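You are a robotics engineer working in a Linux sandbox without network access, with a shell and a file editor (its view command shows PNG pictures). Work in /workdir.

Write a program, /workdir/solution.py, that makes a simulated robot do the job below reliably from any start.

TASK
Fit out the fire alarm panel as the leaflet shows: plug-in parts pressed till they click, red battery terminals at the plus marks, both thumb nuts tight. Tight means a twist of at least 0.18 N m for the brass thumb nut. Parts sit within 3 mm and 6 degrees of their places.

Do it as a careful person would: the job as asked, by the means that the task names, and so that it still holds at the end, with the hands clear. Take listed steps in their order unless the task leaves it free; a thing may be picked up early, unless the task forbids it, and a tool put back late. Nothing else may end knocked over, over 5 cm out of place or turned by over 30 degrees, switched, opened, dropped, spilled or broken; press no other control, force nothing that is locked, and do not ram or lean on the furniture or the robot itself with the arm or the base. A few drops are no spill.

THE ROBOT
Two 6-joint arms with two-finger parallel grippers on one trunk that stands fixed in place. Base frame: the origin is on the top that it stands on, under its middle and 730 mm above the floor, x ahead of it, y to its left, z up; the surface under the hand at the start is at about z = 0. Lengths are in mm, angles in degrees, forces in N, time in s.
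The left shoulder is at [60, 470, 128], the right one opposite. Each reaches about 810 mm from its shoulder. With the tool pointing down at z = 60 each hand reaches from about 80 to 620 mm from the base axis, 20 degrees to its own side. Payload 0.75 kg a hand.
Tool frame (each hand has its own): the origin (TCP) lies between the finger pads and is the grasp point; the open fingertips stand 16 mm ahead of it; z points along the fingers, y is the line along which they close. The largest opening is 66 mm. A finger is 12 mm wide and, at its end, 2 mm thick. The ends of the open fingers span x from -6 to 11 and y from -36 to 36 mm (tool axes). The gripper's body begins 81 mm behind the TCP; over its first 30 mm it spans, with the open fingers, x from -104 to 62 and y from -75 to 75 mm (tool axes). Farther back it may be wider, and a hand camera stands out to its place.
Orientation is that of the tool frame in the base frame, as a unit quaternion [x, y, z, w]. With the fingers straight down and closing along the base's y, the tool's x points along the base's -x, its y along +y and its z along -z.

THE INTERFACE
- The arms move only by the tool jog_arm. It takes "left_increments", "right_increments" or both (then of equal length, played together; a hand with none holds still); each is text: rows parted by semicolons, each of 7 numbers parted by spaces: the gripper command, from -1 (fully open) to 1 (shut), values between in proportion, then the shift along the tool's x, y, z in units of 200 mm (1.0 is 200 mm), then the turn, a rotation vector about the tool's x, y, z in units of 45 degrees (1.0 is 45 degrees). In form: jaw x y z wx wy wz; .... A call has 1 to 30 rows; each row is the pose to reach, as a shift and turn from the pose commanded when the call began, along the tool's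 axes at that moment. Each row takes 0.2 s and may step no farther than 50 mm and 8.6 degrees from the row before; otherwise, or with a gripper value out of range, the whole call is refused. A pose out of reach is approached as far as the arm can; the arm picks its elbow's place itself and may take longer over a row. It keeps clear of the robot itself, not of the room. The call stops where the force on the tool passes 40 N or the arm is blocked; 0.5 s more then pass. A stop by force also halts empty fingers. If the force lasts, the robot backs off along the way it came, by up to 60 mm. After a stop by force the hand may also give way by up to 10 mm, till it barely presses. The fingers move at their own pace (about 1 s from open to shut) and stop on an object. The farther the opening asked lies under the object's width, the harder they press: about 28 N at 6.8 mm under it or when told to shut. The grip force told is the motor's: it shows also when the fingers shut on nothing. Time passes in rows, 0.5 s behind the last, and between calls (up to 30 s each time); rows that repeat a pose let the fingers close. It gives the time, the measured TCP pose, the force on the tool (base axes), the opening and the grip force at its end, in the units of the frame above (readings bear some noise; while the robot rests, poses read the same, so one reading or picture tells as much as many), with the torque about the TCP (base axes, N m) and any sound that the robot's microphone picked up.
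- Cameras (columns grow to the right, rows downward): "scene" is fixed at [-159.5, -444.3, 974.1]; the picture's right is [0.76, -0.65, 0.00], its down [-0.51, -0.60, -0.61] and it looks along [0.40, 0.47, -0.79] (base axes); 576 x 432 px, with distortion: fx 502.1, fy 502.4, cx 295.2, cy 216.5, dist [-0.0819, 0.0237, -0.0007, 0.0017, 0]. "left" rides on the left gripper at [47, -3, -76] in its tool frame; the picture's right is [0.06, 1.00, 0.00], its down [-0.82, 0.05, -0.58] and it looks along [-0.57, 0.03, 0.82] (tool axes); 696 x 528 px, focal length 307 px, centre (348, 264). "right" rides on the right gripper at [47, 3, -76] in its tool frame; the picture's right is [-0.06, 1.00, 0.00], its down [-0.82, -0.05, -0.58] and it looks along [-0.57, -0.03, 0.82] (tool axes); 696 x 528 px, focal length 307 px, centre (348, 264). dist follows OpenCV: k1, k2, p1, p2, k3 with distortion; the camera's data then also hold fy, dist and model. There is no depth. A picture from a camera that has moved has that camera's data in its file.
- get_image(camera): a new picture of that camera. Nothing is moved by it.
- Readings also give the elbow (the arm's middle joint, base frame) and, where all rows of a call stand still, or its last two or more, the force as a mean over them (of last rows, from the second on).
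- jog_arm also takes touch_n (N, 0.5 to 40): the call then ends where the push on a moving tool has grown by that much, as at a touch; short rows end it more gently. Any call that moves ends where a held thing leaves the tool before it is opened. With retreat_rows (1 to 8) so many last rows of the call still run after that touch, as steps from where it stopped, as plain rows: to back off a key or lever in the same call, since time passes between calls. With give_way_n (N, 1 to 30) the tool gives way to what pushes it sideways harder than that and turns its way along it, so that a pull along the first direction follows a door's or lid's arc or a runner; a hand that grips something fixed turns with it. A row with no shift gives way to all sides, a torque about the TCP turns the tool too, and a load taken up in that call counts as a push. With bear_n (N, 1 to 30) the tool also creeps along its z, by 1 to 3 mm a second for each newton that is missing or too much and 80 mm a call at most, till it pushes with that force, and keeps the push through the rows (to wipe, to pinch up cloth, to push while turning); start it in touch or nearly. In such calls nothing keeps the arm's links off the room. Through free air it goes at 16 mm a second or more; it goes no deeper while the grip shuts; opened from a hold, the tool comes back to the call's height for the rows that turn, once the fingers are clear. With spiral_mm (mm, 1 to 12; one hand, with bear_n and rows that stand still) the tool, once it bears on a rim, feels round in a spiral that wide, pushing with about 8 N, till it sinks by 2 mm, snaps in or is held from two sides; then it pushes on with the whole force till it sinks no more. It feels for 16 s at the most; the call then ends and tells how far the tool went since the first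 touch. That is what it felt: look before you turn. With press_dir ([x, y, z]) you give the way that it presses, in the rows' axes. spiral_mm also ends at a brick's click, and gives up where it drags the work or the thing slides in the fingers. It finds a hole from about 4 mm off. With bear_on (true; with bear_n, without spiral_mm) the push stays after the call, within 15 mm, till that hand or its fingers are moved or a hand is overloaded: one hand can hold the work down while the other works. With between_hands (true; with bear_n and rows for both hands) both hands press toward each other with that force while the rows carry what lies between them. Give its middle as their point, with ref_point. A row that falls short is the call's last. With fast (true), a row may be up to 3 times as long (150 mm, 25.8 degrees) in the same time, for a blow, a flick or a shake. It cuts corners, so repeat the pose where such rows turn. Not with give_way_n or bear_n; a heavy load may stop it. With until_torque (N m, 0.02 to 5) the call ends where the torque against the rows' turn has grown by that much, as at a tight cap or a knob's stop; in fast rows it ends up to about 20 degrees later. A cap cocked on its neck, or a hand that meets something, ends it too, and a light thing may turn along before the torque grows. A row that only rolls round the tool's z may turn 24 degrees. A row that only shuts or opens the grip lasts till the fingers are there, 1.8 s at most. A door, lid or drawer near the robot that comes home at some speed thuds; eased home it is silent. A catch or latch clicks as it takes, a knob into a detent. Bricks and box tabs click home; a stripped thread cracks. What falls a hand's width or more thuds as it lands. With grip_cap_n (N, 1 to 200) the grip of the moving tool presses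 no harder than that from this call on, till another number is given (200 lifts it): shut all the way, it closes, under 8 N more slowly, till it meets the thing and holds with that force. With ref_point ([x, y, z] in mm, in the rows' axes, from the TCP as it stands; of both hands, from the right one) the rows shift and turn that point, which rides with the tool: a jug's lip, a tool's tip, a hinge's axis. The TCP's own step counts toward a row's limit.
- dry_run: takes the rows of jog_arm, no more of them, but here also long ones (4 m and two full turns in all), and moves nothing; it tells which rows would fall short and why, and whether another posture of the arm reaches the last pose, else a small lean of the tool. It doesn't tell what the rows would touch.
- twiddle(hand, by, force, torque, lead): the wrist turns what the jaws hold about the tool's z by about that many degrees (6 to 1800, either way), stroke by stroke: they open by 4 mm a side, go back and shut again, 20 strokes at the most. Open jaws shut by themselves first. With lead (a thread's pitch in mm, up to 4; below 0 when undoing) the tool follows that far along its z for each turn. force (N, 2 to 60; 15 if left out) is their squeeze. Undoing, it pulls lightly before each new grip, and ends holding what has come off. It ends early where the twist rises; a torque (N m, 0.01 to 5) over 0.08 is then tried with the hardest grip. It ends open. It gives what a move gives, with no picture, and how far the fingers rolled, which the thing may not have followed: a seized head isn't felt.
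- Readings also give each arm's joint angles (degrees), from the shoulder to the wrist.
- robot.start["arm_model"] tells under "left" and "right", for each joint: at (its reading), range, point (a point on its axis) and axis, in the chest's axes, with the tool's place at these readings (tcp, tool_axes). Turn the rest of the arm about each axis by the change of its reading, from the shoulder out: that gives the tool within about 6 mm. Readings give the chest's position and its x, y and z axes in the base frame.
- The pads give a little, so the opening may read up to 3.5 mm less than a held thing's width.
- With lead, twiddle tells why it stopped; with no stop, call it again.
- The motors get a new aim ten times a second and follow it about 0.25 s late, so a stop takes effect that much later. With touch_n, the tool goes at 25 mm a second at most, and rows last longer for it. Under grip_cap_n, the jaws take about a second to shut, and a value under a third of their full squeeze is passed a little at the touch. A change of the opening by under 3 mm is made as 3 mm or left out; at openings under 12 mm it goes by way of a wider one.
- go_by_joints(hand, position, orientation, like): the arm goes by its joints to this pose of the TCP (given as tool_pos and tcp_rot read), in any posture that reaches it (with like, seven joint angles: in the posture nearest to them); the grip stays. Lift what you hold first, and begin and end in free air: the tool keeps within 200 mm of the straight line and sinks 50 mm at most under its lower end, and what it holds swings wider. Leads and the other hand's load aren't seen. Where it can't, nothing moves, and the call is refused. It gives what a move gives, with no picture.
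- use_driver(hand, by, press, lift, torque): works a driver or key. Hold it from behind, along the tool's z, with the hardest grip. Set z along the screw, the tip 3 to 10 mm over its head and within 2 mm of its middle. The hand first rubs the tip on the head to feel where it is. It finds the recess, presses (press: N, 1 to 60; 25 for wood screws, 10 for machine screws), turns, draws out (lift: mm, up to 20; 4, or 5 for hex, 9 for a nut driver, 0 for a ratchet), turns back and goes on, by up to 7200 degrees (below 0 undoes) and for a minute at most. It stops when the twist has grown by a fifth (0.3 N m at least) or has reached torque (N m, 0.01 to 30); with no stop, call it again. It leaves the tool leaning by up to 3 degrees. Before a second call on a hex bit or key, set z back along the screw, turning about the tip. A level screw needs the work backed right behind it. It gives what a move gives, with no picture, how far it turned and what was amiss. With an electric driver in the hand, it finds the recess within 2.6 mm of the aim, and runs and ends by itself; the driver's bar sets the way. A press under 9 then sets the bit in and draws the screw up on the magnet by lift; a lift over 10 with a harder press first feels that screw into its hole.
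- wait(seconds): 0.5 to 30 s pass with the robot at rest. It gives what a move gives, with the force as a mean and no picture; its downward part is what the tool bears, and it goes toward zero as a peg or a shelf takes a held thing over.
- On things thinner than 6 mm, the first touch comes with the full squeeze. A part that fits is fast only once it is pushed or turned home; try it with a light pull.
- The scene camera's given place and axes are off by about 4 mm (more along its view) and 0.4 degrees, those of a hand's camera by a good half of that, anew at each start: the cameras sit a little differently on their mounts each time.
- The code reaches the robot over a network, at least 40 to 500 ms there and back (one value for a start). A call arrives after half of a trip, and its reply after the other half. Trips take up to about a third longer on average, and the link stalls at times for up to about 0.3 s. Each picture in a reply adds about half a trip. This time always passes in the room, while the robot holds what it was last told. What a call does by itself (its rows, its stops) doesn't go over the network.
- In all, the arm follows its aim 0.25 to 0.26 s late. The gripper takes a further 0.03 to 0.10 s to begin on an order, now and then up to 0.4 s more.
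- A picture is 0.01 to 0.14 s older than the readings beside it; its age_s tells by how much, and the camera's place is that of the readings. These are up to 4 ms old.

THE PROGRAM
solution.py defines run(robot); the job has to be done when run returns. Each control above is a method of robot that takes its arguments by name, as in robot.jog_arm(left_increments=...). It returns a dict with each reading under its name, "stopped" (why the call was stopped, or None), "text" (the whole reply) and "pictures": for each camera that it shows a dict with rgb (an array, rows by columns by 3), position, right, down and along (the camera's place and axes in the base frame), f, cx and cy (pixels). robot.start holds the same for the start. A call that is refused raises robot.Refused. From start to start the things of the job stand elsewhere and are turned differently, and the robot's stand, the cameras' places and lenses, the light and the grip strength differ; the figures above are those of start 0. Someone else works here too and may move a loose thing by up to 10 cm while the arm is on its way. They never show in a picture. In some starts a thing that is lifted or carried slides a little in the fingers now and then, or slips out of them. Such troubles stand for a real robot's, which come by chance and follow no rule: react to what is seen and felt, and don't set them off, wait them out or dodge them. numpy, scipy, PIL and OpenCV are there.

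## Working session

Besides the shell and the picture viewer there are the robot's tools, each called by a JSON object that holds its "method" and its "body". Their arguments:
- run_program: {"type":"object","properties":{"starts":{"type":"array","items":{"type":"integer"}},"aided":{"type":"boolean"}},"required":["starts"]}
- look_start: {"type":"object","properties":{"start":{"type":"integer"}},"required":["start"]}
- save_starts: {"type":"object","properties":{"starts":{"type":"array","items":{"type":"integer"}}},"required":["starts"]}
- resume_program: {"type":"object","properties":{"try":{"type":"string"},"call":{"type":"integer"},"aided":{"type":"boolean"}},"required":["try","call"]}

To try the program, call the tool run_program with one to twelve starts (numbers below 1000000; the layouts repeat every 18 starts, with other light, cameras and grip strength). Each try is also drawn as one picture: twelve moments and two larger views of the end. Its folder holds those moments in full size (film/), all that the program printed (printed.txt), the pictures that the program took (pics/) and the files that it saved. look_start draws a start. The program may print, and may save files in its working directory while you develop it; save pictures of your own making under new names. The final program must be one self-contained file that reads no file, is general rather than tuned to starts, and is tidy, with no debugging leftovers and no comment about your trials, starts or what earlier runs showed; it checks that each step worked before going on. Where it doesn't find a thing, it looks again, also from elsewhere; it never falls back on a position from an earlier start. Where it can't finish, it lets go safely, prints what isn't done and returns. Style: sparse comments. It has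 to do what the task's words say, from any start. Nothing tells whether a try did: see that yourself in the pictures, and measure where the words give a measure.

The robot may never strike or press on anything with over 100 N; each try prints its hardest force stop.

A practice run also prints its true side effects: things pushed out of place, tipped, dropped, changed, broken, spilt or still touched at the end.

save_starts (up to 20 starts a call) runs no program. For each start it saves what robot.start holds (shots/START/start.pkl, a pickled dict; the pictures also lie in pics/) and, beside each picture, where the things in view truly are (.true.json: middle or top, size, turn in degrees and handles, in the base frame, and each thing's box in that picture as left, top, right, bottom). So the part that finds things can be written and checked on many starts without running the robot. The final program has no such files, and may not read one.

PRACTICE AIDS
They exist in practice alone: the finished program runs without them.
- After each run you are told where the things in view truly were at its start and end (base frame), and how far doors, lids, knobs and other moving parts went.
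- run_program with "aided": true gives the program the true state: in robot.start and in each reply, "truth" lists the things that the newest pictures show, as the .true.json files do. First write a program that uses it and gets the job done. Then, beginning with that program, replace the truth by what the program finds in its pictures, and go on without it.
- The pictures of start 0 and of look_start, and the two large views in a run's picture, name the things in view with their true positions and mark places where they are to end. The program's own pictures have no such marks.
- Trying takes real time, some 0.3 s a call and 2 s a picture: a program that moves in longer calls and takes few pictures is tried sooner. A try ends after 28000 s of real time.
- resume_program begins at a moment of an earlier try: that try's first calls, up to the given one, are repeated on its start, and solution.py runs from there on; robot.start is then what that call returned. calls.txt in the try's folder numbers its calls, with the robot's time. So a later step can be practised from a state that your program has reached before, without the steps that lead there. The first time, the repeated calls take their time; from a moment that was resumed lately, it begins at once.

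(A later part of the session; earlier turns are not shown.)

View /tmp/m.png

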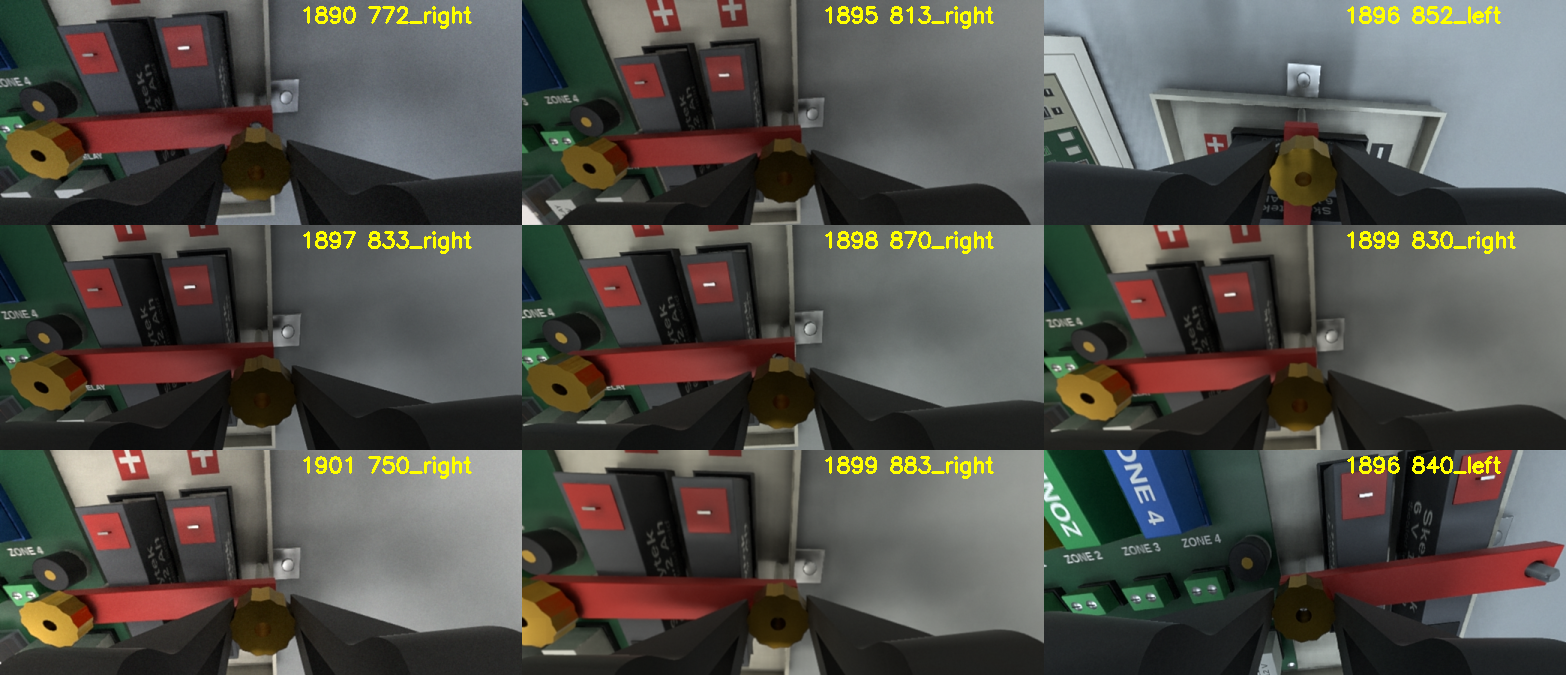

